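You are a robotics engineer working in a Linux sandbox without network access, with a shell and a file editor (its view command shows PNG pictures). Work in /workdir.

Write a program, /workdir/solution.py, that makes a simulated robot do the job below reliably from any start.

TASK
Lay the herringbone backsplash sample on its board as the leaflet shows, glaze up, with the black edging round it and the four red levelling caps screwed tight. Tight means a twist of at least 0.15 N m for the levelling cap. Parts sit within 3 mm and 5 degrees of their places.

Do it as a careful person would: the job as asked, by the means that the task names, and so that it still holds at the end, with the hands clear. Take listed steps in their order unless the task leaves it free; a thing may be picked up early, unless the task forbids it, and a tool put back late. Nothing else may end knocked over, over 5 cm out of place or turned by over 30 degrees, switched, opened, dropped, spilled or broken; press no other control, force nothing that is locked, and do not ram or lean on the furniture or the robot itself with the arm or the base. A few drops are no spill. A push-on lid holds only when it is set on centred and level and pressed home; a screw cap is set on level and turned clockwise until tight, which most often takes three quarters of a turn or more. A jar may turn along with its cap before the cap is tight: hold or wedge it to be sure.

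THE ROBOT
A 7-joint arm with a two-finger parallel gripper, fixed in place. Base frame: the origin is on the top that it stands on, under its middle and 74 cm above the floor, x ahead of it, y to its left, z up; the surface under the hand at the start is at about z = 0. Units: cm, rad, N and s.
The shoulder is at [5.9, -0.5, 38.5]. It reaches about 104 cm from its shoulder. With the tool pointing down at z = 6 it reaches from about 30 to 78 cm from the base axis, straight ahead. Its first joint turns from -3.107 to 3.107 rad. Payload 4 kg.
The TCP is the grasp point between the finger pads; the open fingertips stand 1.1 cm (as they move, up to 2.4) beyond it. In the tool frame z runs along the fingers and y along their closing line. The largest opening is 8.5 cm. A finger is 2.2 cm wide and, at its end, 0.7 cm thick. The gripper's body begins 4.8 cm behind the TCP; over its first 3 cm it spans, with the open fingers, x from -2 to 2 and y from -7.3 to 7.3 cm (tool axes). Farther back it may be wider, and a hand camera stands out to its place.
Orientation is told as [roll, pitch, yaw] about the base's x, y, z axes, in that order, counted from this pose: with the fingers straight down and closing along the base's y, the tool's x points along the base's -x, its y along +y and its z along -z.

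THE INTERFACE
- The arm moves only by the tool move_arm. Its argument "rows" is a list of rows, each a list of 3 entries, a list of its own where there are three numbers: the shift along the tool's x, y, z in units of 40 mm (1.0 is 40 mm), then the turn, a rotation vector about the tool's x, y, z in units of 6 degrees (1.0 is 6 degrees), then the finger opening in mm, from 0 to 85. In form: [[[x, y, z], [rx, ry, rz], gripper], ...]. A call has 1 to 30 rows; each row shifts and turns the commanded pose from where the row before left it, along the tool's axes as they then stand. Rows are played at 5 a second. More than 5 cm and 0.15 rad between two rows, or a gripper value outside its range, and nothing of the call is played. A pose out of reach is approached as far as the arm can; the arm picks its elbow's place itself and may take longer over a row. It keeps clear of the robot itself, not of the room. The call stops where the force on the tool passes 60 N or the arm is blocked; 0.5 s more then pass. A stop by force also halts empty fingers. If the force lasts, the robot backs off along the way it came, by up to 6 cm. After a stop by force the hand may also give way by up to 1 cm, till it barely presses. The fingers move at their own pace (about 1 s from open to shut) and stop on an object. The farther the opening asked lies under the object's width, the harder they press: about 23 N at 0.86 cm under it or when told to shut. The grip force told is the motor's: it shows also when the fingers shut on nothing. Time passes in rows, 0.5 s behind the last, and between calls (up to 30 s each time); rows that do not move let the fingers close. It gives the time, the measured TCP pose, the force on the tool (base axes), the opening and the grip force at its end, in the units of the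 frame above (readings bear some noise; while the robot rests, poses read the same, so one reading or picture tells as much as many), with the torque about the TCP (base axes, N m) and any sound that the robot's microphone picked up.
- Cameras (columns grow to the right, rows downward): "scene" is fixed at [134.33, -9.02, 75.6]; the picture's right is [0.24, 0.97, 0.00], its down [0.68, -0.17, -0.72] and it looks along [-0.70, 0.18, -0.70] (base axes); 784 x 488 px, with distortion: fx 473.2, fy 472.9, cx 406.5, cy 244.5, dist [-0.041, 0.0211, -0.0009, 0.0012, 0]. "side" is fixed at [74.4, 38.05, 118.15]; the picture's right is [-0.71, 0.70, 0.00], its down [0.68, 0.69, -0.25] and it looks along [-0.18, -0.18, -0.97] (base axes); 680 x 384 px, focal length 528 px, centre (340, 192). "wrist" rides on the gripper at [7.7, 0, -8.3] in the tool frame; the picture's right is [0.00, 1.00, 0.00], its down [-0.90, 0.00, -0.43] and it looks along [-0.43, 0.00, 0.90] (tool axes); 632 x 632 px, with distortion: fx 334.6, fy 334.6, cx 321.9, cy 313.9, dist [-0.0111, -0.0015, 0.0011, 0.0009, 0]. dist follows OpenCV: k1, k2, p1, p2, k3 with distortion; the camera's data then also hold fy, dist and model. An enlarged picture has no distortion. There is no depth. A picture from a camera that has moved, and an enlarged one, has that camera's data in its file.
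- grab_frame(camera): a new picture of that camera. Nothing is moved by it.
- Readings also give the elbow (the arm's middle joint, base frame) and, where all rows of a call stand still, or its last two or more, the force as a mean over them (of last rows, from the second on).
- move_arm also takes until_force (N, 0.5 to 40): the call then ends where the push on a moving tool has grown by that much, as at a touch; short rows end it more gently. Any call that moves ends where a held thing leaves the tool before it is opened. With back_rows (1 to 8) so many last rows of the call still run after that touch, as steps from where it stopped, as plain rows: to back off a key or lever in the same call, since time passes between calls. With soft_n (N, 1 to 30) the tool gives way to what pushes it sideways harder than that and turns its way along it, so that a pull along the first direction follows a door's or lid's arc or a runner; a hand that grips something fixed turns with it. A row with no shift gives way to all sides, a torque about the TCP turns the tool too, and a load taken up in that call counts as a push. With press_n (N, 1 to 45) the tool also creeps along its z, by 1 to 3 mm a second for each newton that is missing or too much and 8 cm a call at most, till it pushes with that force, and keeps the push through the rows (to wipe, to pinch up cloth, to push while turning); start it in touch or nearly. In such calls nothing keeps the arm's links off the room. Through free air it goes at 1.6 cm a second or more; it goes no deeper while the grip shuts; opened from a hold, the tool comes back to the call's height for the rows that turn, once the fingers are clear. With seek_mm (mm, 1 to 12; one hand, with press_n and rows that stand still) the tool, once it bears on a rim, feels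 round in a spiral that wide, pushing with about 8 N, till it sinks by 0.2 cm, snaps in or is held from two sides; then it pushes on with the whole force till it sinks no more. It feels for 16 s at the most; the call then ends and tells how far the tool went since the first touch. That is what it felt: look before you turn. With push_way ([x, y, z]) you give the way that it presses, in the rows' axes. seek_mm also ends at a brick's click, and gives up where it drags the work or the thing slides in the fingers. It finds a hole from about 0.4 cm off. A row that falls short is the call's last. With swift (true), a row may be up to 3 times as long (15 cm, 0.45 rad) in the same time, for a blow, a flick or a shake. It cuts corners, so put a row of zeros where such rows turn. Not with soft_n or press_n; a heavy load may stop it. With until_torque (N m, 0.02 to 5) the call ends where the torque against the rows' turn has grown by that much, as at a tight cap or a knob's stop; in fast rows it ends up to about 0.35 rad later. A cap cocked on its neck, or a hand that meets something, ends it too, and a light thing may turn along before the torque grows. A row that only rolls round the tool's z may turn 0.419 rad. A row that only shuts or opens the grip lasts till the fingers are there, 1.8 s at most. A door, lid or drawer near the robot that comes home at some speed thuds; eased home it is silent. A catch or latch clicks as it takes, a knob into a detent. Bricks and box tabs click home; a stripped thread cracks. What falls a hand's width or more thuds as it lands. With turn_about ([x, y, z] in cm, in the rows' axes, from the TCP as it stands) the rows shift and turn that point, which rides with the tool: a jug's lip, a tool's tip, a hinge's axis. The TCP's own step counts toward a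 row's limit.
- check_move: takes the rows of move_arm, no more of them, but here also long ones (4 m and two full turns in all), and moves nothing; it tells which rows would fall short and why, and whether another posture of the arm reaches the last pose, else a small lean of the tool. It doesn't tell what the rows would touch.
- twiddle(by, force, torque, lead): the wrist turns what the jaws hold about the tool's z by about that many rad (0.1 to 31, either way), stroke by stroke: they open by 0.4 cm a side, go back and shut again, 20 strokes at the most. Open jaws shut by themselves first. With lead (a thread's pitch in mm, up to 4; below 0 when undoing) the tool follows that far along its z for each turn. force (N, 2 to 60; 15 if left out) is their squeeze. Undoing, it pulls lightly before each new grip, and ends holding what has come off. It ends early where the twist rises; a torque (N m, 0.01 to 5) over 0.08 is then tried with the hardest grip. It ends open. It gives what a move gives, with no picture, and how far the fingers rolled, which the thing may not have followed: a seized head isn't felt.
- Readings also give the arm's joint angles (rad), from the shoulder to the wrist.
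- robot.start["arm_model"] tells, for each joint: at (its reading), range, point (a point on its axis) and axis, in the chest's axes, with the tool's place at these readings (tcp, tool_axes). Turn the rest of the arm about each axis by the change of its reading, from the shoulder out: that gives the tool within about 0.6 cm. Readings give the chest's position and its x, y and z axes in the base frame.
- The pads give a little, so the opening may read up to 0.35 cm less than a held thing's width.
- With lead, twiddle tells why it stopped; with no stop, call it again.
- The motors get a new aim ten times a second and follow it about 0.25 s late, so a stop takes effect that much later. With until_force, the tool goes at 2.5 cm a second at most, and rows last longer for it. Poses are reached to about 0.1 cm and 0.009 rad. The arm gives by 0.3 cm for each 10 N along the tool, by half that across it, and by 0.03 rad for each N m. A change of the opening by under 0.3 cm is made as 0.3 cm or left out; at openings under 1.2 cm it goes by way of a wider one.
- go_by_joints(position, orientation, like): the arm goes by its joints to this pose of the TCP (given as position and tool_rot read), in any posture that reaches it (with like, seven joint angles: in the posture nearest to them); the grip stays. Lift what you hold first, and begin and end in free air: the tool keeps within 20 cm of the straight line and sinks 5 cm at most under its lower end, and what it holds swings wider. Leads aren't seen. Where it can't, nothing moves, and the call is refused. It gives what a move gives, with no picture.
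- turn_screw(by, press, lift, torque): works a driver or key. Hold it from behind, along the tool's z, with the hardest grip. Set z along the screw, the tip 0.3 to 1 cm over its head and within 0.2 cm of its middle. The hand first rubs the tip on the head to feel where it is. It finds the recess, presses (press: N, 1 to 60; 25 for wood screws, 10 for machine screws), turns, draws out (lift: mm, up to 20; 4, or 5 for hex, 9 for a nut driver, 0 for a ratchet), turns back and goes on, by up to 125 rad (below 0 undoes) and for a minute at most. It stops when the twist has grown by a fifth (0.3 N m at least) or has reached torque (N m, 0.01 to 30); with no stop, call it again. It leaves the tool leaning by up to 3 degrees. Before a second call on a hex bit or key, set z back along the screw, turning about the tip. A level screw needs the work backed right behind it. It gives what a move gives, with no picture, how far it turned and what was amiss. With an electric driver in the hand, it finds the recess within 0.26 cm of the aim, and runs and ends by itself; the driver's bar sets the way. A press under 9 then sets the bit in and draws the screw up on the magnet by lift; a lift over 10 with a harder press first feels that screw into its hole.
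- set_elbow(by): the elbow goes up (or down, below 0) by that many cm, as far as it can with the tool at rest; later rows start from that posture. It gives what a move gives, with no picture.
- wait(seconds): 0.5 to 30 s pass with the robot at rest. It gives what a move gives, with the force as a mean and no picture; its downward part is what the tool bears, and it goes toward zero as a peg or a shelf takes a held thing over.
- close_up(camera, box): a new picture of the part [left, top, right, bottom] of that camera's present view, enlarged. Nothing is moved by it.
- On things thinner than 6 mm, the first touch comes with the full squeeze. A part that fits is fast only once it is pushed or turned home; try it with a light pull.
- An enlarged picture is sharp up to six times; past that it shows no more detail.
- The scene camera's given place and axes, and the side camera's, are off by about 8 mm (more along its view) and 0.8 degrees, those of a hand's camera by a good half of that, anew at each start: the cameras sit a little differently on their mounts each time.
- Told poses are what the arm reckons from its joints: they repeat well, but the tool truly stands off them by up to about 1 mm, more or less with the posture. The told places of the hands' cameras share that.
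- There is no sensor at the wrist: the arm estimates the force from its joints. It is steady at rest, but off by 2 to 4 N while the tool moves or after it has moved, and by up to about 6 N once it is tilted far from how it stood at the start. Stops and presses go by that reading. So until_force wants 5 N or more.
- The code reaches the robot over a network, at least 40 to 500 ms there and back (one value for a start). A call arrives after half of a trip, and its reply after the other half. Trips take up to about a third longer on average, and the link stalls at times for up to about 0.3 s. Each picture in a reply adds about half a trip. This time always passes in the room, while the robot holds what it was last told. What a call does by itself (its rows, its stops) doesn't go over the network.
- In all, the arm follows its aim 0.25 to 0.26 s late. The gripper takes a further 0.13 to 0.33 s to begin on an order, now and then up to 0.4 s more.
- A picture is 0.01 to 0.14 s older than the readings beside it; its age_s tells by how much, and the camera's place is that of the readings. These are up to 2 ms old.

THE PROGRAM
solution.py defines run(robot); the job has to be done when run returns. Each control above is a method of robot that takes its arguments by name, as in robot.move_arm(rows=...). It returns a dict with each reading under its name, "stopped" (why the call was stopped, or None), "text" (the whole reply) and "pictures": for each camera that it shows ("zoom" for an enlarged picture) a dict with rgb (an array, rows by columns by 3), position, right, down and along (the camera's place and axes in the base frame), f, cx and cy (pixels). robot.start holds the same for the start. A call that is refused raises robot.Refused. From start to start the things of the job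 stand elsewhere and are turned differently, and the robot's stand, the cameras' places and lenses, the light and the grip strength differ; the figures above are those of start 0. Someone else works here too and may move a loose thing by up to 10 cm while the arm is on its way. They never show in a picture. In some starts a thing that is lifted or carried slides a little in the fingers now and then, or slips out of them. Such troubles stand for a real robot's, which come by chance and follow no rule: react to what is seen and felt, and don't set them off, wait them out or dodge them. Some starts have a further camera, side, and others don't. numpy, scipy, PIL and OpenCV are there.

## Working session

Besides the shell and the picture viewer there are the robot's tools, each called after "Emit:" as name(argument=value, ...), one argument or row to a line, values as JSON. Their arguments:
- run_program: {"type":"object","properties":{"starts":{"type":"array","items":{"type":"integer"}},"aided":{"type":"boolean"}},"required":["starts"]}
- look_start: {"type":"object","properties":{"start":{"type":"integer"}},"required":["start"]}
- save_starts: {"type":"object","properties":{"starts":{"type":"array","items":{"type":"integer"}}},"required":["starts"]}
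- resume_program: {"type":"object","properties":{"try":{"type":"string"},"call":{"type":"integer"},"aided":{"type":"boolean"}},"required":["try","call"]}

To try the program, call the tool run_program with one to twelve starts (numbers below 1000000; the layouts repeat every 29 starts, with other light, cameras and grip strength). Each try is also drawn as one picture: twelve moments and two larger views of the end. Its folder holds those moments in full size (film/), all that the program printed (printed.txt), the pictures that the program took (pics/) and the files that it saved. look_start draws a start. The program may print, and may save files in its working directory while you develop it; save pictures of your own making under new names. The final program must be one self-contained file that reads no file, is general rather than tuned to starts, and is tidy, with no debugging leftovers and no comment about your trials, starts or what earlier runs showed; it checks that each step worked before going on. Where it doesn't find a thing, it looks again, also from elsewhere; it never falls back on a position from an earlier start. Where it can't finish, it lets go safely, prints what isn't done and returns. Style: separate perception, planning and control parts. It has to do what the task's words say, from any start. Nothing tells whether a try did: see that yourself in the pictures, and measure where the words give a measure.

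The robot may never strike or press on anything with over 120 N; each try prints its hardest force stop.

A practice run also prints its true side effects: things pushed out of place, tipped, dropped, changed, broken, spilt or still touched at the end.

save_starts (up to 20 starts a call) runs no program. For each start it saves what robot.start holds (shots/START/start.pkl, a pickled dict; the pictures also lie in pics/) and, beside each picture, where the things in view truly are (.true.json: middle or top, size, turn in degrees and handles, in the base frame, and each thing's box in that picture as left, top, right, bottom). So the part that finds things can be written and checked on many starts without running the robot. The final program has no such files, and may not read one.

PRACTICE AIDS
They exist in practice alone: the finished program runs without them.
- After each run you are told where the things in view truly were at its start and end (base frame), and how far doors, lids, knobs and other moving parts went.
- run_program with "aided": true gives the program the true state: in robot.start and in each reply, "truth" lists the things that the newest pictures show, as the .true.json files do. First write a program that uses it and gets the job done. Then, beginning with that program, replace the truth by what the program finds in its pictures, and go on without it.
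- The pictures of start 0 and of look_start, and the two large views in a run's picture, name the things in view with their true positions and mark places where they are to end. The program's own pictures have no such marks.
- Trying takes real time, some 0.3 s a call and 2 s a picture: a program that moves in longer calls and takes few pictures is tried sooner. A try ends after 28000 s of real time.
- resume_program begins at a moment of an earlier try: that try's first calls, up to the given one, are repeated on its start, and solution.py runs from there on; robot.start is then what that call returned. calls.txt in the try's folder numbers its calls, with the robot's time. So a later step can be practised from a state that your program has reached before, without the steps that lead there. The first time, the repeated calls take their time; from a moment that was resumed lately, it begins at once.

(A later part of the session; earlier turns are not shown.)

```bash
cd /workdir; cat src/c_planning.py
```

```text
# ======================================================================================================
# Planning
# ======================================================================================================

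FINGERS_DOWN = np.diag([1.0, -1.0, -1.0])
CLEARANCE = 1.2  # kept between the arm and tall things
CLUTTER_HEIGHT = 13.0
SLIDING_OPENING = 1.6
RELEASE_HEIGHT = TILE_TOP + 0.08  # of the fingertips over the board: just above the tiles next door
GENTLE_PITCHES = (0.0, 0.1, -0.1)
STEEP_PITCHES = (0.0, 0.1, -0.1, 0.25, -0.25, 0.4, -0.4, 0.55, 0.7, 0.82)


def hand_axes(angles):
    """Tool axes for heading, pitch and roll. The camera is toward the heading; pitch points the fingers that way."""
    return Rotation.from_euler("ZYX", np.asarray(angles) * [1, -1, 1]).as_matrix() @ FINGERS_DOWN


def hand_pose(point, heading, pitch=0.0, roll=0.0):
    return Frame(hand_axes((heading, pitch, roll)), np.array(point, float))


def coordinates(pose):
    """x, y, z, heading, pitch and roll, with the heading counted so that it stays within the wrist's range."""
    heading, pitch, roll = Rotation.from_matrix(pose.axes @ FINGERS_DOWN).as_euler("ZYX")
    outward = np.arctan2(pose.origin[1], pose.origin[0])
    return np.array([*pose.origin, outward + wrap(heading - outward), -pitch, roll])


def between(start, end, stride, turn):
    """Coordinates on the straight way between two others, no more than a stride and a turn apart."""
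    change = end - start
    count = max(np.linalg.norm(change[:3]) / stride, np.linalg.norm(change[3:]) / turn, 1)
    return np.linspace(start, end, int(np.ceil(count)) + 1)


def raised(pose, by):
    return Frame(pose.axes, pose.origin + by * UP)


def finger_points(opening, behind=(0.0,)):
    """Points on the fingers' inner and outer faces in the tool's frame, that far behind their tips."""
    sides = np.outer((-1, 1), (opening / 2, opening / 2 + FINGER_THICKNESS)).ravel()
    return box_corners(np.linspace(-1, 1, 5) * FINGER_WIDTH / 2, sides, fingertip(opening) - np.array(behind))


def lowest_finger(pose, opening):
    return pose(finger_points(opening))[:, 2].min()


def hand_balls(opening):
    """Balls (x, y, z, radius) in the tool's frame that wrap the hand and the wrist."""
    half, tip = opening / 2, fingertip(opening)
    balls = [(0, 0, -9, 4.2), (0, 0, -13.5, 4.5), (0, 0, -18, 4.8), (0, 0, -22.5, 4.8), (0, 0, -27, 5.0),
             (-3.8, 0, -10, 2.0), (4.5, 0, -10, 2.5)]
    for side in (-1, 1):
        balls += [(0, side * (half + 0.3), tip - 1.0, 1.2), (0, side * (half + 0.6), tip - 3.0, 1.3),
                  (0, side * (half + 1.2), tip - 5.0, 1.9), (0, side * (3.9 + half / 3), -6.5, 2.2),
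                  (7.7, side * 0.9, -9.2, 2.5), (6.0, side * 2.6, -15.5, 2.6)]
    return np.array(balls)


def prism_distance(one, other):
    """The distance from a solid, given the signed distances from its section and from its extent."""
    return np.hypot(np.maximum(one, 0), np.maximum(other, 0)) + np.minimum(np.maximum(one, other), 0)


def leaflet_distance(leaflet, points):
    """The distance from the sheet, from the foot that it stands on and from the strut between them."""
    x, y, z = np.moveaxis(leaflet.local(points), -1, 0)
    out, up = x * np.cos(SHEET_LEAN) + z * np.sin(SHEET_LEAN), z * np.cos(SHEET_LEAN) - x * np.sin(SHEET_LEAN)
    sheet = prism_distance(np.abs(out) - 0.3, up - SHEET_HEIGHT - 0.2)
    foot = prism_distance(np.abs(x + STAND_DEPTH / 2) - STAND_DEPTH / 2, z - 0.3)
    strut = np.maximum.reduce([out, up - SHEET_HEIGHT, -x - STAND_DEPTH])
    return np.minimum(prism_distance(np.minimum(sheet, foot), np.abs(y) - SHEET_WIDTH / 2),
                      prism_distance(strut, np.abs(y) - 12))


class Linkage:
    """The arm as upper arm, forearm and hand, with the elbow up."""

    def __init__(self, start):
        model = start["arm_model"]
        chest = Frame(np.array(start["chest axes"], float).T, np.array(start["chest position"], float))
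        points, axes = chest([*model["point"], model["tcp"]]), np.array(model["axis"]) @ chest.axes.T
        self.shoulder = np.array([*points[0, :2], points[1, 2]])
        self.upper, self.fore, self.hand = (abs((points[i + 2] - points[i]) @ axes[i + 1]) for i in (1, 3, 5))
        self.most_bend = model["range"][3][1] - 0.08

    def solve(self, origins, fingers):
        """Azimuth, the upper arm's lean, the elbow's bend, and where the elbow and the wrist are."""
        wrist = origins - self.hand * fingers
        reach = wrist - self.shoulder
        span, azimuth = np.linalg.norm(reach, axis=1), np.arctan2(reach[:, 1], reach[:, 0])
        bend = np.arccos(np.clip((span ** 2 - self.upper ** 2 - self.fore ** 2) / (2 * self.upper * self.fore), -1, 1))
        lean = np.arccos(reach[:, 2] / span) - np.arctan2(self.fore * np.sin(bend),
                                                          self.upper + self.fore * np.cos(bend))
        upward = np.column_stack([np.sin(lean) * np.cos(azimuth), np.sin(lean) * np.sin(azimuth), np.cos(lean)])
        return azimuth, lean, bend, self.shoulder + self.upper * upward, wrist

    def posture(self, pose):
        """Joint angles near to those for a pose that is upright or leans along its heading."""
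        azimuth, lean, bend, _, _ = (value[0] for value in self.solve(pose.origin[None], pose.axes[None, :, 2]))
        fingers = np.arctan2(pose.axes[:, 2] @ direction(azimuth), pose.axes[2, 2]) % (2 * np.pi)
        turn = wrap(coordinates(pose)[3] - azimuth)
        return [float(angle) for angle in (azimuth, lean, 0, bend, 0, fingers - lean - bend, turn)]

    def links(self, rows, fingers):
        """Whether each row of coordinates is in easy reach, and points along the arm for it."""
        azimuth, _, bend, elbow, wrist = self.solve(rows[:, :3], fingers)
        wrist_bend = np.arccos(np.clip(((wrist - elbow) * fingers).sum(axis=1) / self.fore, -1, 1))
        easy = ((bend > 0.33) & (bend < self.most_bend) & (wrist_bend < 1.9)
                & (np.abs(rows[:, 3] - azimuth) < 2.45) & (np.abs(azimuth) < 1.8))
        points = [elbow + share * (wrist - elbow) for share in np.linspace(0, 1, 8)]
        points += [elbow + share * (self.shoulder - elbow) for share in np.linspace(0.1, 0.6, 6)]
        return easy, np.stack(points, axis=1)


@dataclass
class Scene:
    """What is known of the work: `laid` holds the part that lies in each finished place."""
    board: Frame
    leaflet: Frame
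    table: Table = None
    loose: list = field(default_factory=list)
    laid: dict = field(default_factory=dict)

    def low_distance(self, points, but=None):
        """The distance from the board, its studs and the parts."""
        z = points[..., 2]
        gaps = [prism_distance(board_distance(self.board, points), z - RIM_TOP)]
        studs = np.linalg.norm(self.board.local(points)[..., None, :2] - STUDS, axis=-1).min(axis=-1)
        gaps.append(prism_distance(studs - STUD_RADIUS, z - STUD_TOP))
        gaps += [prism_distance(part_distance(part, points), z - part.frame.origin[2] - part.kind.height)
                 for part in (*self.loose, *self.laid.values()) if part is not but]
        return np.min(gaps, axis=0)

    def travel_height(self):
        """How high the underside of a carried part has to be."""
        tops = [part.frame.origin[2] + part.kind.height for part in (*self.loose, *self.laid.values())]
        return max([STUD_TOP, *tops]) + 0.9


@dataclass
class Move:
    """A part is to be carried to `goal`, or, with `track` for the fingers that press on it, slid there."""
    part: Part
    hold: Frame  # the tool in the part's frame
    opening: float
    goal: Frame
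    cost: float
    place: Place = None
    track: list = None

    @property
    def first_pose(self):
        return self.part.frame * self.hold


def holds(kind, pitches):
    """(cost, the tool in the part's frame) for the ways of gripping a part across its width."""
    offsets = (0,) if kind is CAP else (0, -0.7, 0.7) if kind.length == kind.width else (0, -1, 1, -2.1, 2.1)
    leans = [(pitch, 0.0) for pitch in pitches]
    if kind.shape == "edging":
        leans += [(0.0, roll) for roll in (-0.08, 0.08, -0.16, 0.16)]
    for turn, offset, (pitch, roll) in itertools.product(kind.turns, offsets, leans):
        pose = hand_pose(direction(turn) * (offset + np.sin(pitch) * FINGER_WIDTH / 2), turn, pitch, roll)
        pose = pose.nudged([0, 0, -fingertip(kind.grip_width), 0, 0, 0])
        height = kind.grip_height - min(abs(pitch), 0.1) * 1.2
        yield 1.5 * abs(offset) + 40 * abs(pitch) + 60 * abs(roll), raised(
            pose, height - lowest_finger(pose, kind.grip_width))


def pressing_pose(point, heading, pitch, opening):
    """The tool with the lowest edge of its fingertips on a point."""
    edge = [-np.sign(pitch) * FINGER_WIDTH / 2, 0, fingertip(opening)]
    return hand_pose(point - hand_axes((heading, pitch, 0)) @ edge, heading, pitch)


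def squared(hold):
    """The hold once the closing pads have rolled the part square to them."""
    return hold.nudged([0, 0, fingertip(0), -coordinates(hold)[5], 0, 0]).nudged([0, 0, -fingertip(0), 0, 0, 0])


def release_pose(move, hold):
    """Where the tool lets go of a part that it holds in that way."""
    pose = move.goal * hold
    if move.place is None or move.part.kind is CAP:
        return pose
    return raised(pose, max(RELEASE_HEIGHT - lowest_finger(pose, move.part.kind.grip_width), 0))


def away_from_studs(place):
    """The direction, in the board's frame, that takes a part off the studs beside its place."""
    frame, push = Frame.level(place.x, place.y, 0, place.angle), np.zeros(3)
    half = np.array([place.kind.length, place.kind.width, 0]) / 2
    for stud in frame.local(np.column_stack([STUDS, np.zeros(4)])):
        gap = np.clip(stud, -half, half) - stud
        if 0 < np.linalg.norm(gap) < 0.6:
            push += frame.axes @ gap / np.linalg.norm(gap)
    return np.clip(push, -1, 1)


def away_from_rim(place):
    """The direction, in the board's frame, from the rim's square edge toward the spacers' slopes."""
    corners = Frame.level(place.x - RIM_MIDDLE[0], place.y - RIM_MIDDLE[1], 0, place.angle)(part_corners(place.kind))
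    near = np.abs(corners[:, :2]) > RIM_INSIDE - 0.2
    return np.array([*-np.sign((np.sign(corners[:, :2]) * near).sum(axis=0)), 0])


class Planner:
    """Chooses grips, ways and viewpoints that the arm can reach without touching anything."""

    def __init__(self, linkage, scene):
        self.linkage, self.scene = linkage, scene

    def clearance(self, rows, opening, load=None):
        """How far the arm and a held (kind, frame in the tool's) stay from tall things; -9 out of reach."""
        rows = np.atleast_2d(rows)
        axes, balls = hand_axes(rows[:, 3:]), hand_balls(opening)
        if load:
            kind, frame = load
            stretch, radius = (kind.length - kind.width) / 2, 0.6 * kind.width
            middles = frame([(x, 0, kind.height / 2) for x in np.linspace(-stretch, stretch, 15)])
            balls = np.vstack([balls, np.column_stack([middles, np.full(15, radius)])])
        easy, links = self.linkage.links(rows, axes[:, :, 2])
        centres = rows[:, None, :3] + np.einsum("nij,bj->nbi", axes, balls[:, :3])
        gaps = [leaflet_distance(self.scene.leaflet, centres) - balls[:, 3],
                leaflet_distance(self.scene.leaflet, links) - 5.5,
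                np.linalg.norm(centres[..., :2] - self.linkage.shoulder[:2], axis=-1) - 7.5 - balls[:, 3]]
        if self.scene.table:
            gaps.append(prism_distance(self.scene.table.clutter_distance(centres), centres[..., 2] - CLUTTER_HEIGHT)
                        - balls[:, 3] + CLEARANCE)
        return np.where(easy, np.concatenate(gaps, axis=1).min(axis=1), -9.0)

    def strain(self, poses, opening, lift=6.0):
        """What it costs to work at each pose and to rise from it; infinite where that can't be done."""
        rows = np.array([coordinates(pose) for pose in poses])
        gap = np.minimum(self.clearance(rows, opening), self.clearance(rows + [0, 0, lift, 0, 0, 0], opening))
        twist = np.abs(rows[:, 3] - np.arctan2(rows[:, 1], rows[:, 0]))
        return np.where(gap >= CLEARANCE, twist + 6 * np.maximum(twist - 1.7, 0) + np.maximum(4 - gap, 0), np.inf)

    def finger_room(self, pose, part):
        """The room beside the fingers as they hold the part; none if the hand's body meets something low."""
        body = hand_balls(part.kind.grip_width)
        body = body[body[:, 2] < -4]
        centres = pose(body[:, :3])
        if (np.minimum(self.scene.low_distance(centres, part), centres[:, 2]) - body[:, 3]).min() < 0.2:
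            return 0.0
        for room in (1.4, 1.0, 0.7, 0.5):
            fingers = np.vstack([finger_points(part.kind.grip_width + 2 * out, (0, 0.8, 1.6, 2.4, 3.2))
                                 for out in (0, room / 2, room)])
            if self.scene.low_distance(pose(fingers), part).min() > 0:
                return room
        return 0.0

    def grips(self, part, pitches):
        """(cost, hold, opening) for the grips that suit the part where it lies, the best first."""
        costs, ways = zip(*holds(part.kind, pitches))
        costs = costs + self.strain([part.frame * hold for hold in ways], part.kind.grip_width + 1.4)
        for index in np.argsort(costs)[:np.isfinite(costs).sum()]:
            room = self.finger_room(part.frame * ways[index], part)
            if room:
                yield costs[index] + 3 * (1.4 - room), ways[index], part.kind.grip_width + room

    def laying(self, part, place):
        """The best move that takes the part straight to its place, or None."""
        scene, moves = self.scene, []
        bias = 0.04 * away_from_studs(place) + 0.06 * away_from_rim(place)
        target = place_frame(scene.board * Frame.level(*bias), place)
        studs = scene.board(np.column_stack([STUDS, np.zeros(4)]))
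        for cost, hold, opening in itertools.islice(self.grips(part, GENTLE_PITCHES[:1 if part.kind is CAP else 3]), 24):
            options = [Move(part, hold, opening, target * Frame.level(0, 0, 0, turn), cost, place)
                       for turn in part.kind.turns]
            poses = [release_pose(move, squared(hold)) for move in options]
            for move, pose, strain in zip(options, poses, self.strain(poses, WIDEST if part.kind is CAP else opening)):
                fingers = pose(finger_points(part.kind.grip_width + 0.4))
                if np.isfinite(strain) and np.linalg.norm((fingers[:, None] - studs)[..., :2], axis=-1).min() > 0.85:
                    moves.append(replace(move, cost=cost + strain))
        return min(moves, key=lambda move: move.cost, default=None)

    def is_handy(self, part, frame):
        """Whether the part could be gripped from straight above, with reach to spare, if it lay there."""
        if not 27 < np.linalg.norm((frame.origin - self.linkage.shoulder)[:2]) < 70.5:
            return False
        poses = [frame * hold for cost, hold in holds(part.kind, (0.0,)) if cost == 0]
        strains = self.strain(poses, WIDEST)
        return any(strain < 4 and self.finger_room(pose, part) >= 1.0 for pose, strain in zip(poses, strains))

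    def obstacles(self, part, margin):
        """A lookup of what lies at points round the part: one bit for each loose part, the top bit for the rest."""
        scene, scale, half = self.scene, 4, 200
        steps = np.arange(-half, half + 1) / scale
        points = np.stack([*np.meshgrid(steps, steps), np.zeros((len(steps),) * 2)], axis=-1) + part.frame.origin * [1, 1, 0]
        fixed = np.minimum.reduce([board_distance(scene.board, points), leaflet_distance(scene.leaflet, points) - 0.7,
                                   scene.table.room(points)])
        bits = (fixed < margin).astype(np.int64) << 62
        for index, other in enumerate(scene.loose[:62]):
            if other is not part:
                bits |= (part_distance(other, points) < margin).astype(np.int64) << index

        def lookup(places):
            """For x, y and angle of the part along the last axis, the bits of all that it would touch."""
            x, y = np.meshgrid(np.linspace(-0.5, 0.5, int(part.kind.length / 1.3) + 2) * part.kind.length,
                               np.linspace(-0.5, 0.5, 4) * part.kind.width)
            spots = (places[..., :1] + 1j * places[..., 1:2] - complex(*part.frame.origin[:2])
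                     + (x + 1j * y).ravel() * np.exp(1j * places[..., 2:])) * scale
            rows, columns = (np.clip(np.rint(v).astype(int) + half, 0, 2 * half) for v in (spots.imag, spots.real))
            return np.bitwise_or.reduce(bits[rows, columns], axis=-1)
        return lookup

    def places_round(self, part, radius, spacing, turns):
        """x, y and angle for the part at places within easy reach, and what it costs to bring it there."""
        steps = np.arange(-radius, radius + 0.1, spacing)
        change = box_corners(steps, steps, turns)
        places = change + [*part.frame.origin[:2], part.frame.angle]
        span = np.linalg.norm(places[:, :2] - self.linkage.shoulder[:2], axis=1)
        cost = np.hypot(change[:, 0], change[:, 1]) + 8 * np.abs(change[:, 2])
        order = [i for i in np.argsort(cost) if 27 < span[i] < 70.5]
        return places[order], cost[order]

    def slides(self, part):
        """(move, the parts in its way) for straight slides that make a tile handy, those least hindered first."""
        ends, costs = self.places_round(part, 33, 1.5, np.radians([0, -15, 15, -30, 30, -50, 50, -70, 70]))
        start, lookup = np.array([*part.frame.origin[:2], part.frame.angle]), self.obstacles(part, 0.4)
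        met = self.obstacles(part, 1.5)(ends)
        for share in np.linspace(0.06, 1, 16):
            met |= lookup(start + share * (ends - start))
        costs = costs + [np.inf if bits >> 62 else 100 * bin(bits).count("1") for bits in met]
        for index in np.argsort(costs)[:min(np.isfinite(costs).sum(), 300)]:
            blockers = [other for bit, other in enumerate(self.scene.loose[:62]) if met[index] >> bit & 1]
            unhindered = Planner(self.linkage, replace(self.scene, loose=[p for p in self.scene.loose if p not in blockers]))
            goal = Frame.level(*ends[index, :2], 0, ends[index, 2])
            track = unhindered.is_handy(part, goal) and unhindered.track(part, goal)
            if track:
                hold = part.frame.inverse() * track[0]
                yield Move(part, hold, SLIDING_OPENING, goal, 20 + costs[index], track=track), blockers

    def track(self, part, goal):
        """Poses for fingers that press on a tile's middle and take it to the goal, or None."""
        turn, top = wrap(goal.angle - part.frame.angle), UP * part.kind.height
        outward = np.arctan2(part.frame.origin[1], part.frame.origin[0] - self.linkage.shoulder[0])
        shares, tracks = np.linspace(0, 1, 13), []
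        for heading in outward + np.array([0, -0.25, 0.25, -0.5, 0.5, -0.8, 0.8, -1.3, 1.3, -1.8, 1.8]):
            ends = ((part.frame(top), heading), (goal(top), heading + turn))
            pitches = [np.array(STEEP_PITCHES[3:])[np.isfinite(self.strain(
                [pressing_pose(*end, pitch, SLIDING_OPENING) for pitch in STEEP_PITCHES[3:]], SLIDING_OPENING))] for end in ends]
            pairs = sorted((pair for pair in itertools.product(*pitches) if pair[0] * pair[1] > 0),
                           key=lambda pair: abs(pair[0]) + 2 * abs(pair[0] - pair[1]))
            for first, last in pairs[:4]:
                poses = [pressing_pose(ends[0][0] + s * (ends[1][0] - ends[0][0]), heading + s * turn,
                                       first + s * (last - first), SLIDING_OPENING) for s in shares]
                strain = self.strain(poses, SLIDING_OPENING).max()
                if np.isfinite(strain) and all(self.body_is_clear(pose, part) for pose in poses):
                    return poses
        return None

    def body_is_clear(self, pose, part):
        body = hand_balls(SLIDING_OPENING)
        body = body[body[:, 2] < -2]
        return (self.scene.low_distance(pose(body[:, :3]), part) - body[:, 3]).min() > 0.2

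    def shifting(self, part, keep_clear=None):
        """A move that sets the part down on a free spot where it is handy, or None."""
        grips = list(itertools.islice(self.grips(part, STEEP_PITCHES), 4))
        if not grips:
            return None
        spots, costs = self.places_round(part, 42, 2.0, np.radians(np.arange(-90, 91, 30)))
        free = self.obstacles(part, 2.0)(spots) == 0
        for spot, cost in zip(spots[free], costs[free]):
            goal = Frame.level(*spot[:2], 0, spot[2])
            if keep_clear is not None and part_distance(Part(part.kind, goal), keep_clear).min() < 7:
                continue
            strains = self.strain([goal * hold for _, hold, _ in grips], WIDEST)
            for (effort, hold, opening), strain in zip(grips, strains):
                if np.isfinite(strain) and self.finger_room(goal * hold, part) >= 1.0 and self.is_handy(part, goal):
                    return Move(part, hold, opening, goal, 50 + effort + cost)
        return None

    def fetching(self, part, depth=2):
        """A move that brings a part nearer to being handy: of that part, or of one in its way; or None."""
        slide, blockers = next(self.slides(part), (None, ())) if part.kind.shape == "tile" else (None, ())
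        if slide and not blockers:
            return slide
        move = self.shifting(part)
        if move or not depth:
            return move
        way = np.linspace(part.frame.origin, slide.goal.origin, 12) if slide else part.frame.origin[None]
        beside = [p for p in self.scene.loose
                  if p is not part and part_distance(p, part.frame(part_corners(part.kind))).min() < 3]
        for other in sorted(blockers or beside, key=lambda p: np.linalg.norm(p.frame.origin)):
            move = self.shifting(other, way) or self.fetching(other, depth - 1)
            if move:
                return replace(move, cost=move.cost + 100)
        return None

    def next_move(self, place, parts):
        """The next thing to do so that one of these parts comes to the place, or None."""
        for plan in (lambda part: self.laying(part, place), self.fetching):
            moves = [move for move in map(plan, parts) if move]
            if moves:
                return min(moves, key=lambda move: move.cost)
        return None

    def viewpoint(self, point, distance, near, mount):
        """A pose, as like `near` as may be, from which the wrist camera sees the point above the fingers."""
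        heading, pitch = coordinates(near)[3:5]
        options = box_corners((0, -0.5, 0.5, -1, 1, -1.6, 1.6, -2.4, 2.4), (0, 0.2, -0.2, 0.45, -0.45, 0.7),
                              (1, 1.4, 2))
        poses, costs = [], []
        for (turn, lean, stretch), rise in itertools.product(options, (0.14, 0.4)):
            pose = hand_pose(np.zeros(3), heading + turn, np.clip(pitch + lean, -0.45, 0.85))
            sight = mount(distance * stretch * np.array([0, -np.sin(rise), np.cos(rise)]))
            poses.append(Frame(pose.axes, point - pose(sight)))
            costs.append(6 * abs(turn) + 8 * abs(lean) + 8 * (stretch - 1) + 4 * rise)
        costs = costs + self.strain(poses, WIDEST, 0)
        for index in np.argsort(costs)[:np.isfinite(costs).sum()]:
            line = np.linspace(poses[index](mount.origin), point, 30)[:-3]
            if (lowest_finger(poses[index], 0) > self.scene.travel_height()
                    and leaflet_distance(self.scene.leaflet, line).min() > 2):
                return poses[index]
        return None

    def route(self, start, goal, opening, load=None):
        """Poses to pass on a free way to the goal, as low and as short as may be; or None."""
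        first, last = coordinates(start), coordinates(goal)
        needed = min(CLEARANCE, *self.clearance([first, last], opening, load)) - 0.05

        def is_free(*stops):
            rows = np.vstack([between(a, b, 1.5, 0.1) for a, b in zip(stops, stops[1:])])
            return self.clearance(rows, opening, load).min() >= needed

        if is_free(first, last):
            return [goal]
        random = np.random.default_rng(0)
        vias = first + random.choice([0, 0.25, 0.5, 0.75, 1], (500, 6))[:, [0, 0, 0, 3, 3, 3]] * (last - first)
        vias[:, :2] += random.normal(size=(500, 2)) * random.choice([3, 8, 16], (500, 1))
        vias[:, 2] = max(first[2], last[2]) + random.choice([0, 0, 0, 9, 28], 500)
        vias[:, 3] += random.choice([0, 0, 1], 500) * random.normal(size=500)
        vias = vias[self.clearance(vias, opening, load) >= CLEARANCE]

        def length(a, b):
            return np.linalg.norm((a - b) * [1, 1, 3 if load else 1, 8, 15, 15], axis=-1)

        outward = [via for via in sorted(vias, key=lambda v: length(first, v)) if is_free(first, via)]
        inward = [via for via in sorted(vias, key=lambda v: length(v, last)) if is_free(via, last)]
        pairs = sorted(itertools.product(outward, inward),
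                       key=lambda p: length(first, p[0]) + length(*p) + length(p[1], last))
        for pair in pairs[:600]:
            if is_free(*pair):
                return [hand_pose(via[:3], *via[3:]) for via in pair] + [goal]
        return None
```

```bash
cd /workdir; sed -n 1,330p src/b_perception.py
```

```text
# ======================================================================================================
# Perception
# ======================================================================================================

class View:
    """A picture, the camera that took it, and the pixels that are hidden by things near the camera."""

    def __init__(self, picture):
        self.rgb = np.asarray(picture["rgb"], np.float32)
        left, _, right = np.linalg.svd(np.column_stack([picture[k] for k in ("right", "down", "along")]))
        self.told = self.camera = Frame(left @ right, np.array(picture["position"], float))
        self.focal = np.array([picture["f"], picture.get("fy", picture["f"])])
        self.middle = np.array([picture["cx"], picture["cy"]]) - 0.5
        self.distortion = np.array(picture.get("dist", np.zeros(5)), float)
        self.open = np.full(self.rgb.shape[:2], 255, np.uint8)
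        self.tool = None

    def project(self, points, camera=None):
        """Pixels and depths of points in the base frame."""
        x, y, depth = np.moveaxis((camera or self.camera).local(points), -1, 0)
        x, y = x / np.maximum(depth, 0.3), y / np.maximum(depth, 0.3)
        k1, k2, p1, p2, k3 = self.distortion
        r2 = np.minimum(x * x + y * y, 2.5)
        gain = 1 + r2 * (k1 + r2 * (k2 + r2 * k3))
        cx, cy = np.clip(x, -1.5, 1.5), np.clip(y, -1.5, 1.5)
        bent = np.stack([x * gain + 2 * p1 * cx * cy + p2 * (r2 + 2 * cx * cx),
                         y * gain + p1 * (r2 + 2 * cy * cy) + 2 * p2 * cx * cy], axis=-1)
        return bent * self.focal + self.middle, depth

    def sample(self, points, blur=0.0):
        """The colours at points in the base frame, and whether each is in sight."""
        points = np.asarray(points, float)
        pixels, depth = self.project(points.reshape(len(points), -1, 3))
        pixels = np.where(depth[..., None] > 0.3, np.clip(pixels, -9, 9999), -9).astype(np.float32)
        rgb = cv2.GaussianBlur(self.rgb, (0, 0), blur) if blur > 0.3 else self.rgb
        colours = cv2.remap(rgb, pixels, None, cv2.INTER_LINEAR, borderMode=cv2.BORDER_REPLICATE)
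        seen = cv2.remap(self.open, pixels, None, cv2.INTER_LINEAR) == 255
        return colours.reshape(points.shape), seen.reshape(points.shape[:-1])

    def without(self, *solids):
        """This view with the convex solids, given by their corners, masked out."""
        view = copy.copy(self)
        view.open = self.open.copy()
        for corners in solids:
            local = self.camera.local(corners)
            near, far = local[local[:, 2] < 0.5], local[local[:, 2] >= 0.5]
            cuts = [a + (b - a) * (0.5 - a[2]) / (b[2] - a[2]) for a in near for b in far]
            if len(far):
                pixels = self.project(self.camera(np.vstack([far, *cuts])))[0]
                cv2.fillConvexPoly(view.open, cv2.convexHull(np.clip(pixels, -3e4, 3e4).astype(np.int32)), 0)
        return view


def hand_solids(opening):
    """The parts of the hand that the wrist camera sees, in the tool's frame, with a margin."""
    half, tip = opening / 2, fingertip(opening)
    solids = [box_corners((-3.9, 3.0), (-4.2, 4.2), (-9.0, -6.5))]
    for side in (-1, 1):
        pad = box_corners((-1.3, 1.3), (side * (half - 0.15), side * (half + 1.0)), (tip + 0.2, tip - 4.0))
        knuckle = box_corners((-1.7, 1.7), (side * (half - 0.2), side * (half + 3.2)), (tip - 3.6,))
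        root = box_corners((-2.2, 2.2), (side * 0.6, side * 7.6), (-7.0,))
        solids += [pad, np.vstack([knuckle, root])]
    return solids


def shades(rgb):
    """Lightness, greenness and yellowness, as logarithms so that differences ignore the exposure."""
    r, g, b = np.moveaxis(np.log(rgb + 12), -1, 0)
    return np.stack([(r + g + b) / 3, g - r, (r + g) / 2 - b], axis=-1)


class Plan:
    """A view redrawn from straight above, true to scale at one height."""

    def __init__(self, view, height, scale, centre=None, radius=None):
        above = view.camera.origin[2] - height
        ahead = view.camera.axes[:2, 2] * above * 0.5
        self.centre = view.camera.origin[:2] + ahead if centre is None else np.asarray(centre)[:2]
        self.scale, self.height = scale, height
        self.half = int((radius or min(1.3 * above, 64)) * scale)
        columns, rows = np.meshgrid(*[np.arange(2 * self.half + 1)] * 2)
        self.points = self.point(columns, rows)
        colours, self.seen = view.sample(self.points, blur=0.35 * view.focal[0] / above / scale)
        self.shades = shades(colours)

    def point(self, column, row, angle=0.0):
        """The place of a pixel of this plan, or of the plan as turned() gives it."""
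        local = np.stack([column - self.half, row - self.half, 0 * np.asarray(row)], axis=-1) / self.scale
        return Frame.level(*self.centre, self.height, angle)(local)

    def turned(self, image, angle):
        """The image with the direction `angle` along its rows."""
        turn = Frame.level(0, 0, 0, angle).axes[:2, :2]
        matrix = np.column_stack([turn, self.half - turn @ [self.half, self.half]])
        return cv2.warpAffine(image, matrix, image.shape[:2], flags=cv2.INTER_LINEAR | cv2.WARP_INVERSE_MAP)

    def shifted(self, image, along, across):
        """At each pixel, the image's value that many cm further on."""
        return np.roll(image, (-round(across * self.scale), -round(along * self.scale)), axis=(0, 1))

    def mean(self, image, along, across):
        return cv2.blur(image, (int(along * self.scale) | 1, int(across * self.scale) | 1))

    def disc(self, diameter):
        return cv2.getStructuringElement(cv2.MORPH_ELLIPSE, (int(diameter * self.scale) | 1,) * 2)

    def peaks(self, score, least, angle):
        """(score, frame on the table) for each local maximum of a turned score image."""
        rows, columns = np.nonzero((score > least) & (score >= cv2.dilate(score, np.ones((7, 7)))))
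        return [(float(score[r, c]), Frame.level(*self.point(c, r, angle)[:2], 0, angle))
                for r, c in zip(rows, columns)]


def best_apart(candidates, length, width):
    """Of (score, frame) pairs, the best ones whose middles lie outside each other's rectangle."""
    kept = []
    for score, frame in sorted(candidates, key=lambda c: -c[0]):
        if all(rectangle_distance(other, length, width, frame.origin) > 0 for _, other in kept):
            kept.append((score, frame))
    return kept


# ------------------------------------------------------------------------------------------ outlines

def edge_strength(colour, step):
    """How much an RGB step from inside to outside looks like the edge of a thing of that colour."""
    r, g, b = np.moveaxis(step, -1, 0)
    light = (r + g + b) / 3
    if colour == "white":
        return np.maximum(-light, 0.3 * light)
    if colour == "green":
        return 1.5 * np.maximum(r - g, 0) + 0.4 * np.abs(light)
    if colour == "red":
        return np.maximum(g - r, 0)
    if colour == "black":
        return np.maximum(light, 0)
    return np.maximum(b - r, 0) + 0.5 * np.maximum(-light, 0)


def side_pieces(start, end, normal, count):
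    """A straight edge as `count` pieces of sample points, each with its outward normal."""
    share = (np.arange(count)[:, None] + np.linspace(0.1, 0.9, 7)) / count
    points = np.asarray(start, float) + share[..., None] * np.subtract(end, start)
    return [(piece, np.array(normal, float)) for piece in points]


def box_outline(kind, eye):
    """The edges of a tile's top face, or an edging's contour, for an eye given in the part's frame."""
    half, pieces = np.array([kind.length, kind.width]) / 2, []
    for axis, sign in itertools.product((0, 1), (-1, 1)):
        normal, along = np.eye(3)[axis] * sign, np.eye(3)[1 - axis]
        shoulder = EDGING_SHOULDER if kind.shape == "edging" and axis == 1 else kind.height - 0.07
        faces_eye = eye @ normal > half[axis] and kind.shape == "edging"
        middle = normal * half[axis] + UP * (0.05 if faces_eye else shoulder)
        span = along * (half[1 - axis] - 0.35)
        count = int(np.clip(round(half[1 - axis] * 1.2), 2, 8))
        pieces += side_pieces(middle - span, middle + span, normal, count)
    return pieces


def cap_outline(eye):
    """The contour of a cap: its flange where the body leaves it free, and the far rim of its top."""
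    def off_axis(point, height):
        return np.linalg.norm((eye + (point - eye) * (height - eye[2]) / (point[2] - eye[2]))[:2])

    pieces, body, flange = [], CAP.grip_width / 2 - 0.03, CAP.width / 2
    for angle in np.linspace(0, 2 * np.pi, 24, endpoint=False):
        normal = direction(angle)
        arc = np.array([direction(angle + a) for a in np.linspace(-0.1, 0.1, 7)])
        low = arc * flange + UP * (0.03 if eye @ normal > flange else CAP_FLANGE)
        if min(off_axis(low[3], z) for z in np.linspace(0.7, CAP.height, 8)) > body + 0.1:
            pieces.append((low, normal))
        top = arc * body + UP * CAP.height
        if eye @ normal < body and off_axis(top[3], CAP_FLANGE) > flange + 0.15:
            pieces.append((top, normal))
    return pieces


def rim_outline(eye):
    """Of each strip of the board's rim, the upper edge that is turned away from the eye."""
    middle, pieces = np.array([*RIM_MIDDLE, RIM_TOP - 0.03]), []
    for axis, sign in itertools.product((0, 1), (-1, 1)):
        outward, along = np.eye(3)[axis] * sign, np.eye(3)[1 - axis] * RIM_INSIDE[1 - axis]
        beyond = (eye - middle) @ outward - RIM_INSIDE[axis] - RIM_WIDTH / 2
        edge = middle + outward * (RIM_INSIDE[axis] + (RIM_WIDTH if beyond < 0 else 0))
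        if abs(beyond) < 1.3 * (eye[2] - RIM_TOP):
            pieces += side_pieces(edge - along, edge + along, outward * (1 if beyond < 0 else -1), 10)
    return pieces


@dataclass
class Fit:
    frame: Frame
    support: float  # the share of the outline in sight that was found where the frame puts it
    sighted: float  # the share of the outline in sight


def fit_outline(view, pieces, colour, frame, spread, searched=(0, 1, 5)):
    """Moves a frame till the outline lies on the picture's edges.

    `spread` tells how far each of its six freedoms may be off. Those in `searched` are tried out on a
    grid first; a robust least-squares fit of all of them follows.
    """
    if len(pieces) < 4:
        return Fit(frame, 0.0, 0.0)
    points, normals = (np.array(part) for part in zip(*pieces))
    spread, change = np.array(spread, float), np.zeros(6)
    for searching in (True, False):
        now = frame.nudged(change)
        world, outward, middles = now(points), normals @ now.axes.T, points.mean(axis=1)
        pixels = view.project(now(middles))[0]
        across = (view.project(world[:, -1])[0] - view.project(world[:, 0])[0])[:, ::-1] * [1, -1]
        per_cm = ((view.project(now(middles) + 0.02 * outward)[0] - pixels) * across).sum(axis=1) / 0.02
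        across /= np.where(np.abs(per_cm) < 1e-6, 1e-6, per_cm)[:, None]
        slopes = np.stack([((view.project(frame.nudged(change + 1e-3 * unit)(middles))[0] - pixels)
                            * across).sum(axis=1) / 1e-3 for unit in np.eye(6)], axis=1)
        slopes = np.clip(slopes, -25, 25)
        grain = float(np.clip(np.median(np.linalg.norm(across, axis=1)), 0.04, 0.3))
        step, reach = grain / 2, 0.2 + 4 * grain
        if searching:
            reach += np.percentile(np.abs(slopes[:, searched]) @ spread[list(searched)], 90)
        offsets = np.arange(-round(reach / step), round(reach / step) + 1) * step
        colours, seen = view.sample(world[:, None] + offsets[None, :, None, None] * outward[:, None, None])
        profile, seen = colours.mean(axis=2), seen.all(axis=2)
        rise = sum(np.roll(profile, -k, axis=1) - np.roll(profile, k, axis=1) for k in (1, 2, 3)) / 3
        strength = edge_strength(colour, rise) / (profile.mean(axis=(1, 2))[:, None] + 30)
        seen = cv2.erode(seen.astype(np.uint8), np.ones((1, 7)), borderValue=0) > 0
        strength = (strength * seen).astype(np.float32)
        rows, window, start = np.arange(len(points)), 0.06 + 1.5 * grain, np.zeros(6)
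        if searching:
            start, coarseness = search_grid(strength, step, slopes, spread, searched)
            window += coarseness
        expected = slopes @ start
        nearby = np.abs(offsets - expected[:, None]) <= window
        peak = np.clip(np.argmax(strength * nearby, axis=1), 1, len(offsets) - 2)
        before, at, after = (strength[rows, peak + k] for k in (-1, 0, 1))
        found = offsets[peak] + step * np.clip((after - before) / (2 * (2 * at - before - after) + 1e-6), -1, 1)
        sighted = (seen | ~nearby).all(axis=1) & nearby.any(axis=1)
        usable = sighted & (at > 0.035) & (at >= np.maximum(before, after))
        noise, move = 0.02 + 0.5 * grain, start
        for _ in range(8):
            weights = usable / (noise ** 2 + (found - slopes @ move) ** 2)
            prior = 1 / np.maximum(spread, 1e-5) ** 2
            move = np.linalg.solve(slopes.T * weights @ slopes + np.diag(prior),
                                   slopes.T * weights @ found - prior * change)
        change = change + move
    agreeing = usable & (np.abs(found - slopes @ move) < 0.05 + grain)
    return Fit(frame.nudged(change), agreeing.sum() / max(sighted.sum(), 4), sighted.mean())


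def search_grid(strength, step, slopes, spread, searched):
    """The change of the searched freedoms that puts most of an outline on edges, and the grid's pitch."""
    sway = np.percentile(np.abs(slopes), 90, axis=0) * spread
    pitch = max(2 * step, sway[list(searched)].max() / 12)
    axes = [np.linspace(-1, 1, 2 * int(np.ceil(sway[i] / pitch)) + 1) * spread[i] if i in searched else [0.0]
            for i in range(6)]
    grid = np.stack(np.meshgrid(*axes), axis=-1).reshape(-1, 6)
    votes = cv2.dilate(strength / (strength + 0.2), np.ones((1, int(1.5 * pitch / step) | 1)))
    index = np.clip(np.rint(grid @ slopes.T / step).astype(int) + votes.shape[1] // 2, 0, votes.shape[1] - 1)
    score = votes[np.arange(len(votes)), index].mean(axis=1)
    score -= 0.01 * np.linalg.norm(grid / np.maximum(spread, 1e-5), axis=1)
    return grid[np.argmax(score)], pitch


def fit_part(view, kind, frame, spread, searched=(0, 1, 5)):
    eye = frame.local(view.camera.origin)
    pieces = cap_outline(eye) if kind is CAP else box_outline(kind, eye)
    return fit_outline(view, pieces, kind.colour, frame, spread, searched)


def fit_resting(view, kind, frame, slack):
    """Fits a part that lies level, up to `slack` from the frame."""
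    turn = 0.0 if kind is CAP else min(0.12, 2 * slack / kind.length)
    return fit_part(view, kind, frame, (slack, slack, 0, 0, 0, turn))


def fit_board(view, board, slack):
    pieces = rim_outline(board.local(view.camera.origin))
    return fit_outline(view, pieces, "wood", board, (slack, slack, 0, 0, 0, slack / 25))


# --------------------------------------------------------------------------------------------- parts

def face_and_ground(view, kind, frame):
    """The shades on a part's top, and the median shade of what lies round it."""
    x, y = np.meshgrid(np.linspace(-1, 1, 15), np.linspace(-1, 1, 9))
    half = np.array([kind.length / 2, kind.width / 2, 0])
    grid = np.stack([x, y, 0 * x], axis=-1).reshape(-1, 3)
    face, on_face = view.sample(frame(grid * (half - [0.3, 0.3, 0]) + UP * kind.height))
    ring = grid[np.abs(grid).max(axis=1) == 1] * (half + [1.0, 1.0, 0])
    ground, on_ground = view.sample(frame(ring))
    if on_face.mean() < 0.4 or on_ground.mean() < 0.3:
        return None, None
    return shades(face[on_face]), np.median(shades(ground[on_ground]), axis=0)


def is_grey(shade):
    return abs(shade[1]) < 0.22 and abs(shade[2]) < 0.28 and shade[0] > 3.5


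def tile_colour(view, kind, frame):
    """'green', 'white' or None. Glare can make a green tile look white, never the other way round."""
    face, ground = face_and_ground(view, kind, frame)
    if face is None:
        return None
    greenness = face[:, 1] - np.clip(ground[1], -0.08, 0.1)
    if np.percentile(greenness, 85) > 0.13 and np.percentile(greenness, 15) > -0.12:
        return "green"
    lighter = np.percentile(face[:, 0], 25) - ground[0]
    return "white" if lighter > 0.08 and is_grey(np.median(face, axis=0)) else None


def find_tiles(view, base=0.0):
    """Tiles whose undersides are at about that height, found as rectangles of edges."""
    plan = Plan(view, base + 0.9, 4)
    layers = np.ascontiguousarray(plan.shades[..., :2], np.float32)
    seen = cv2.erode(plan.seen.astype(np.float32), np.ones((3, 3)))
    slopes = [cv2.Sobel(layers, cv2.CV_32F, *order) / 4 * seen[..., None] for order in ((1, 0), (0, 1))]
    candidates = {WHITE: [], WHITE_HALF: []}
    for angle in np.radians(np.arange(0, 180, 6)):
        c, s = np.cos(angle), np.sin(angle)
        along = np.linalg.norm(slopes[0] * c + slopes[1] * s, axis=2).astype(np.float32)
        across = np.linalg.norm(slopes[1] * c - slopes[0] * s, axis=2).astype(np.float32)
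        excess = plan.turned(along - across, angle)
        ends, sides = np.maximum(excess, 0), np.maximum(-excess, 0)
        ends = plan.mean(cv2.dilate(ends / (ends + 0.07), np.ones((1, 3))), 0, 4)
        sides = plan.mean(cv2.dilate(sides / (sides + 0.07), np.ones((3, 1))), 4, 0)
        for kind, found in candidates.items():
            stretch = (kind.length - kind.width) / 2
            scores = [plan.shifted(ends, sign * kind.length / 2, 0) for sign in (-1, 1)]
```

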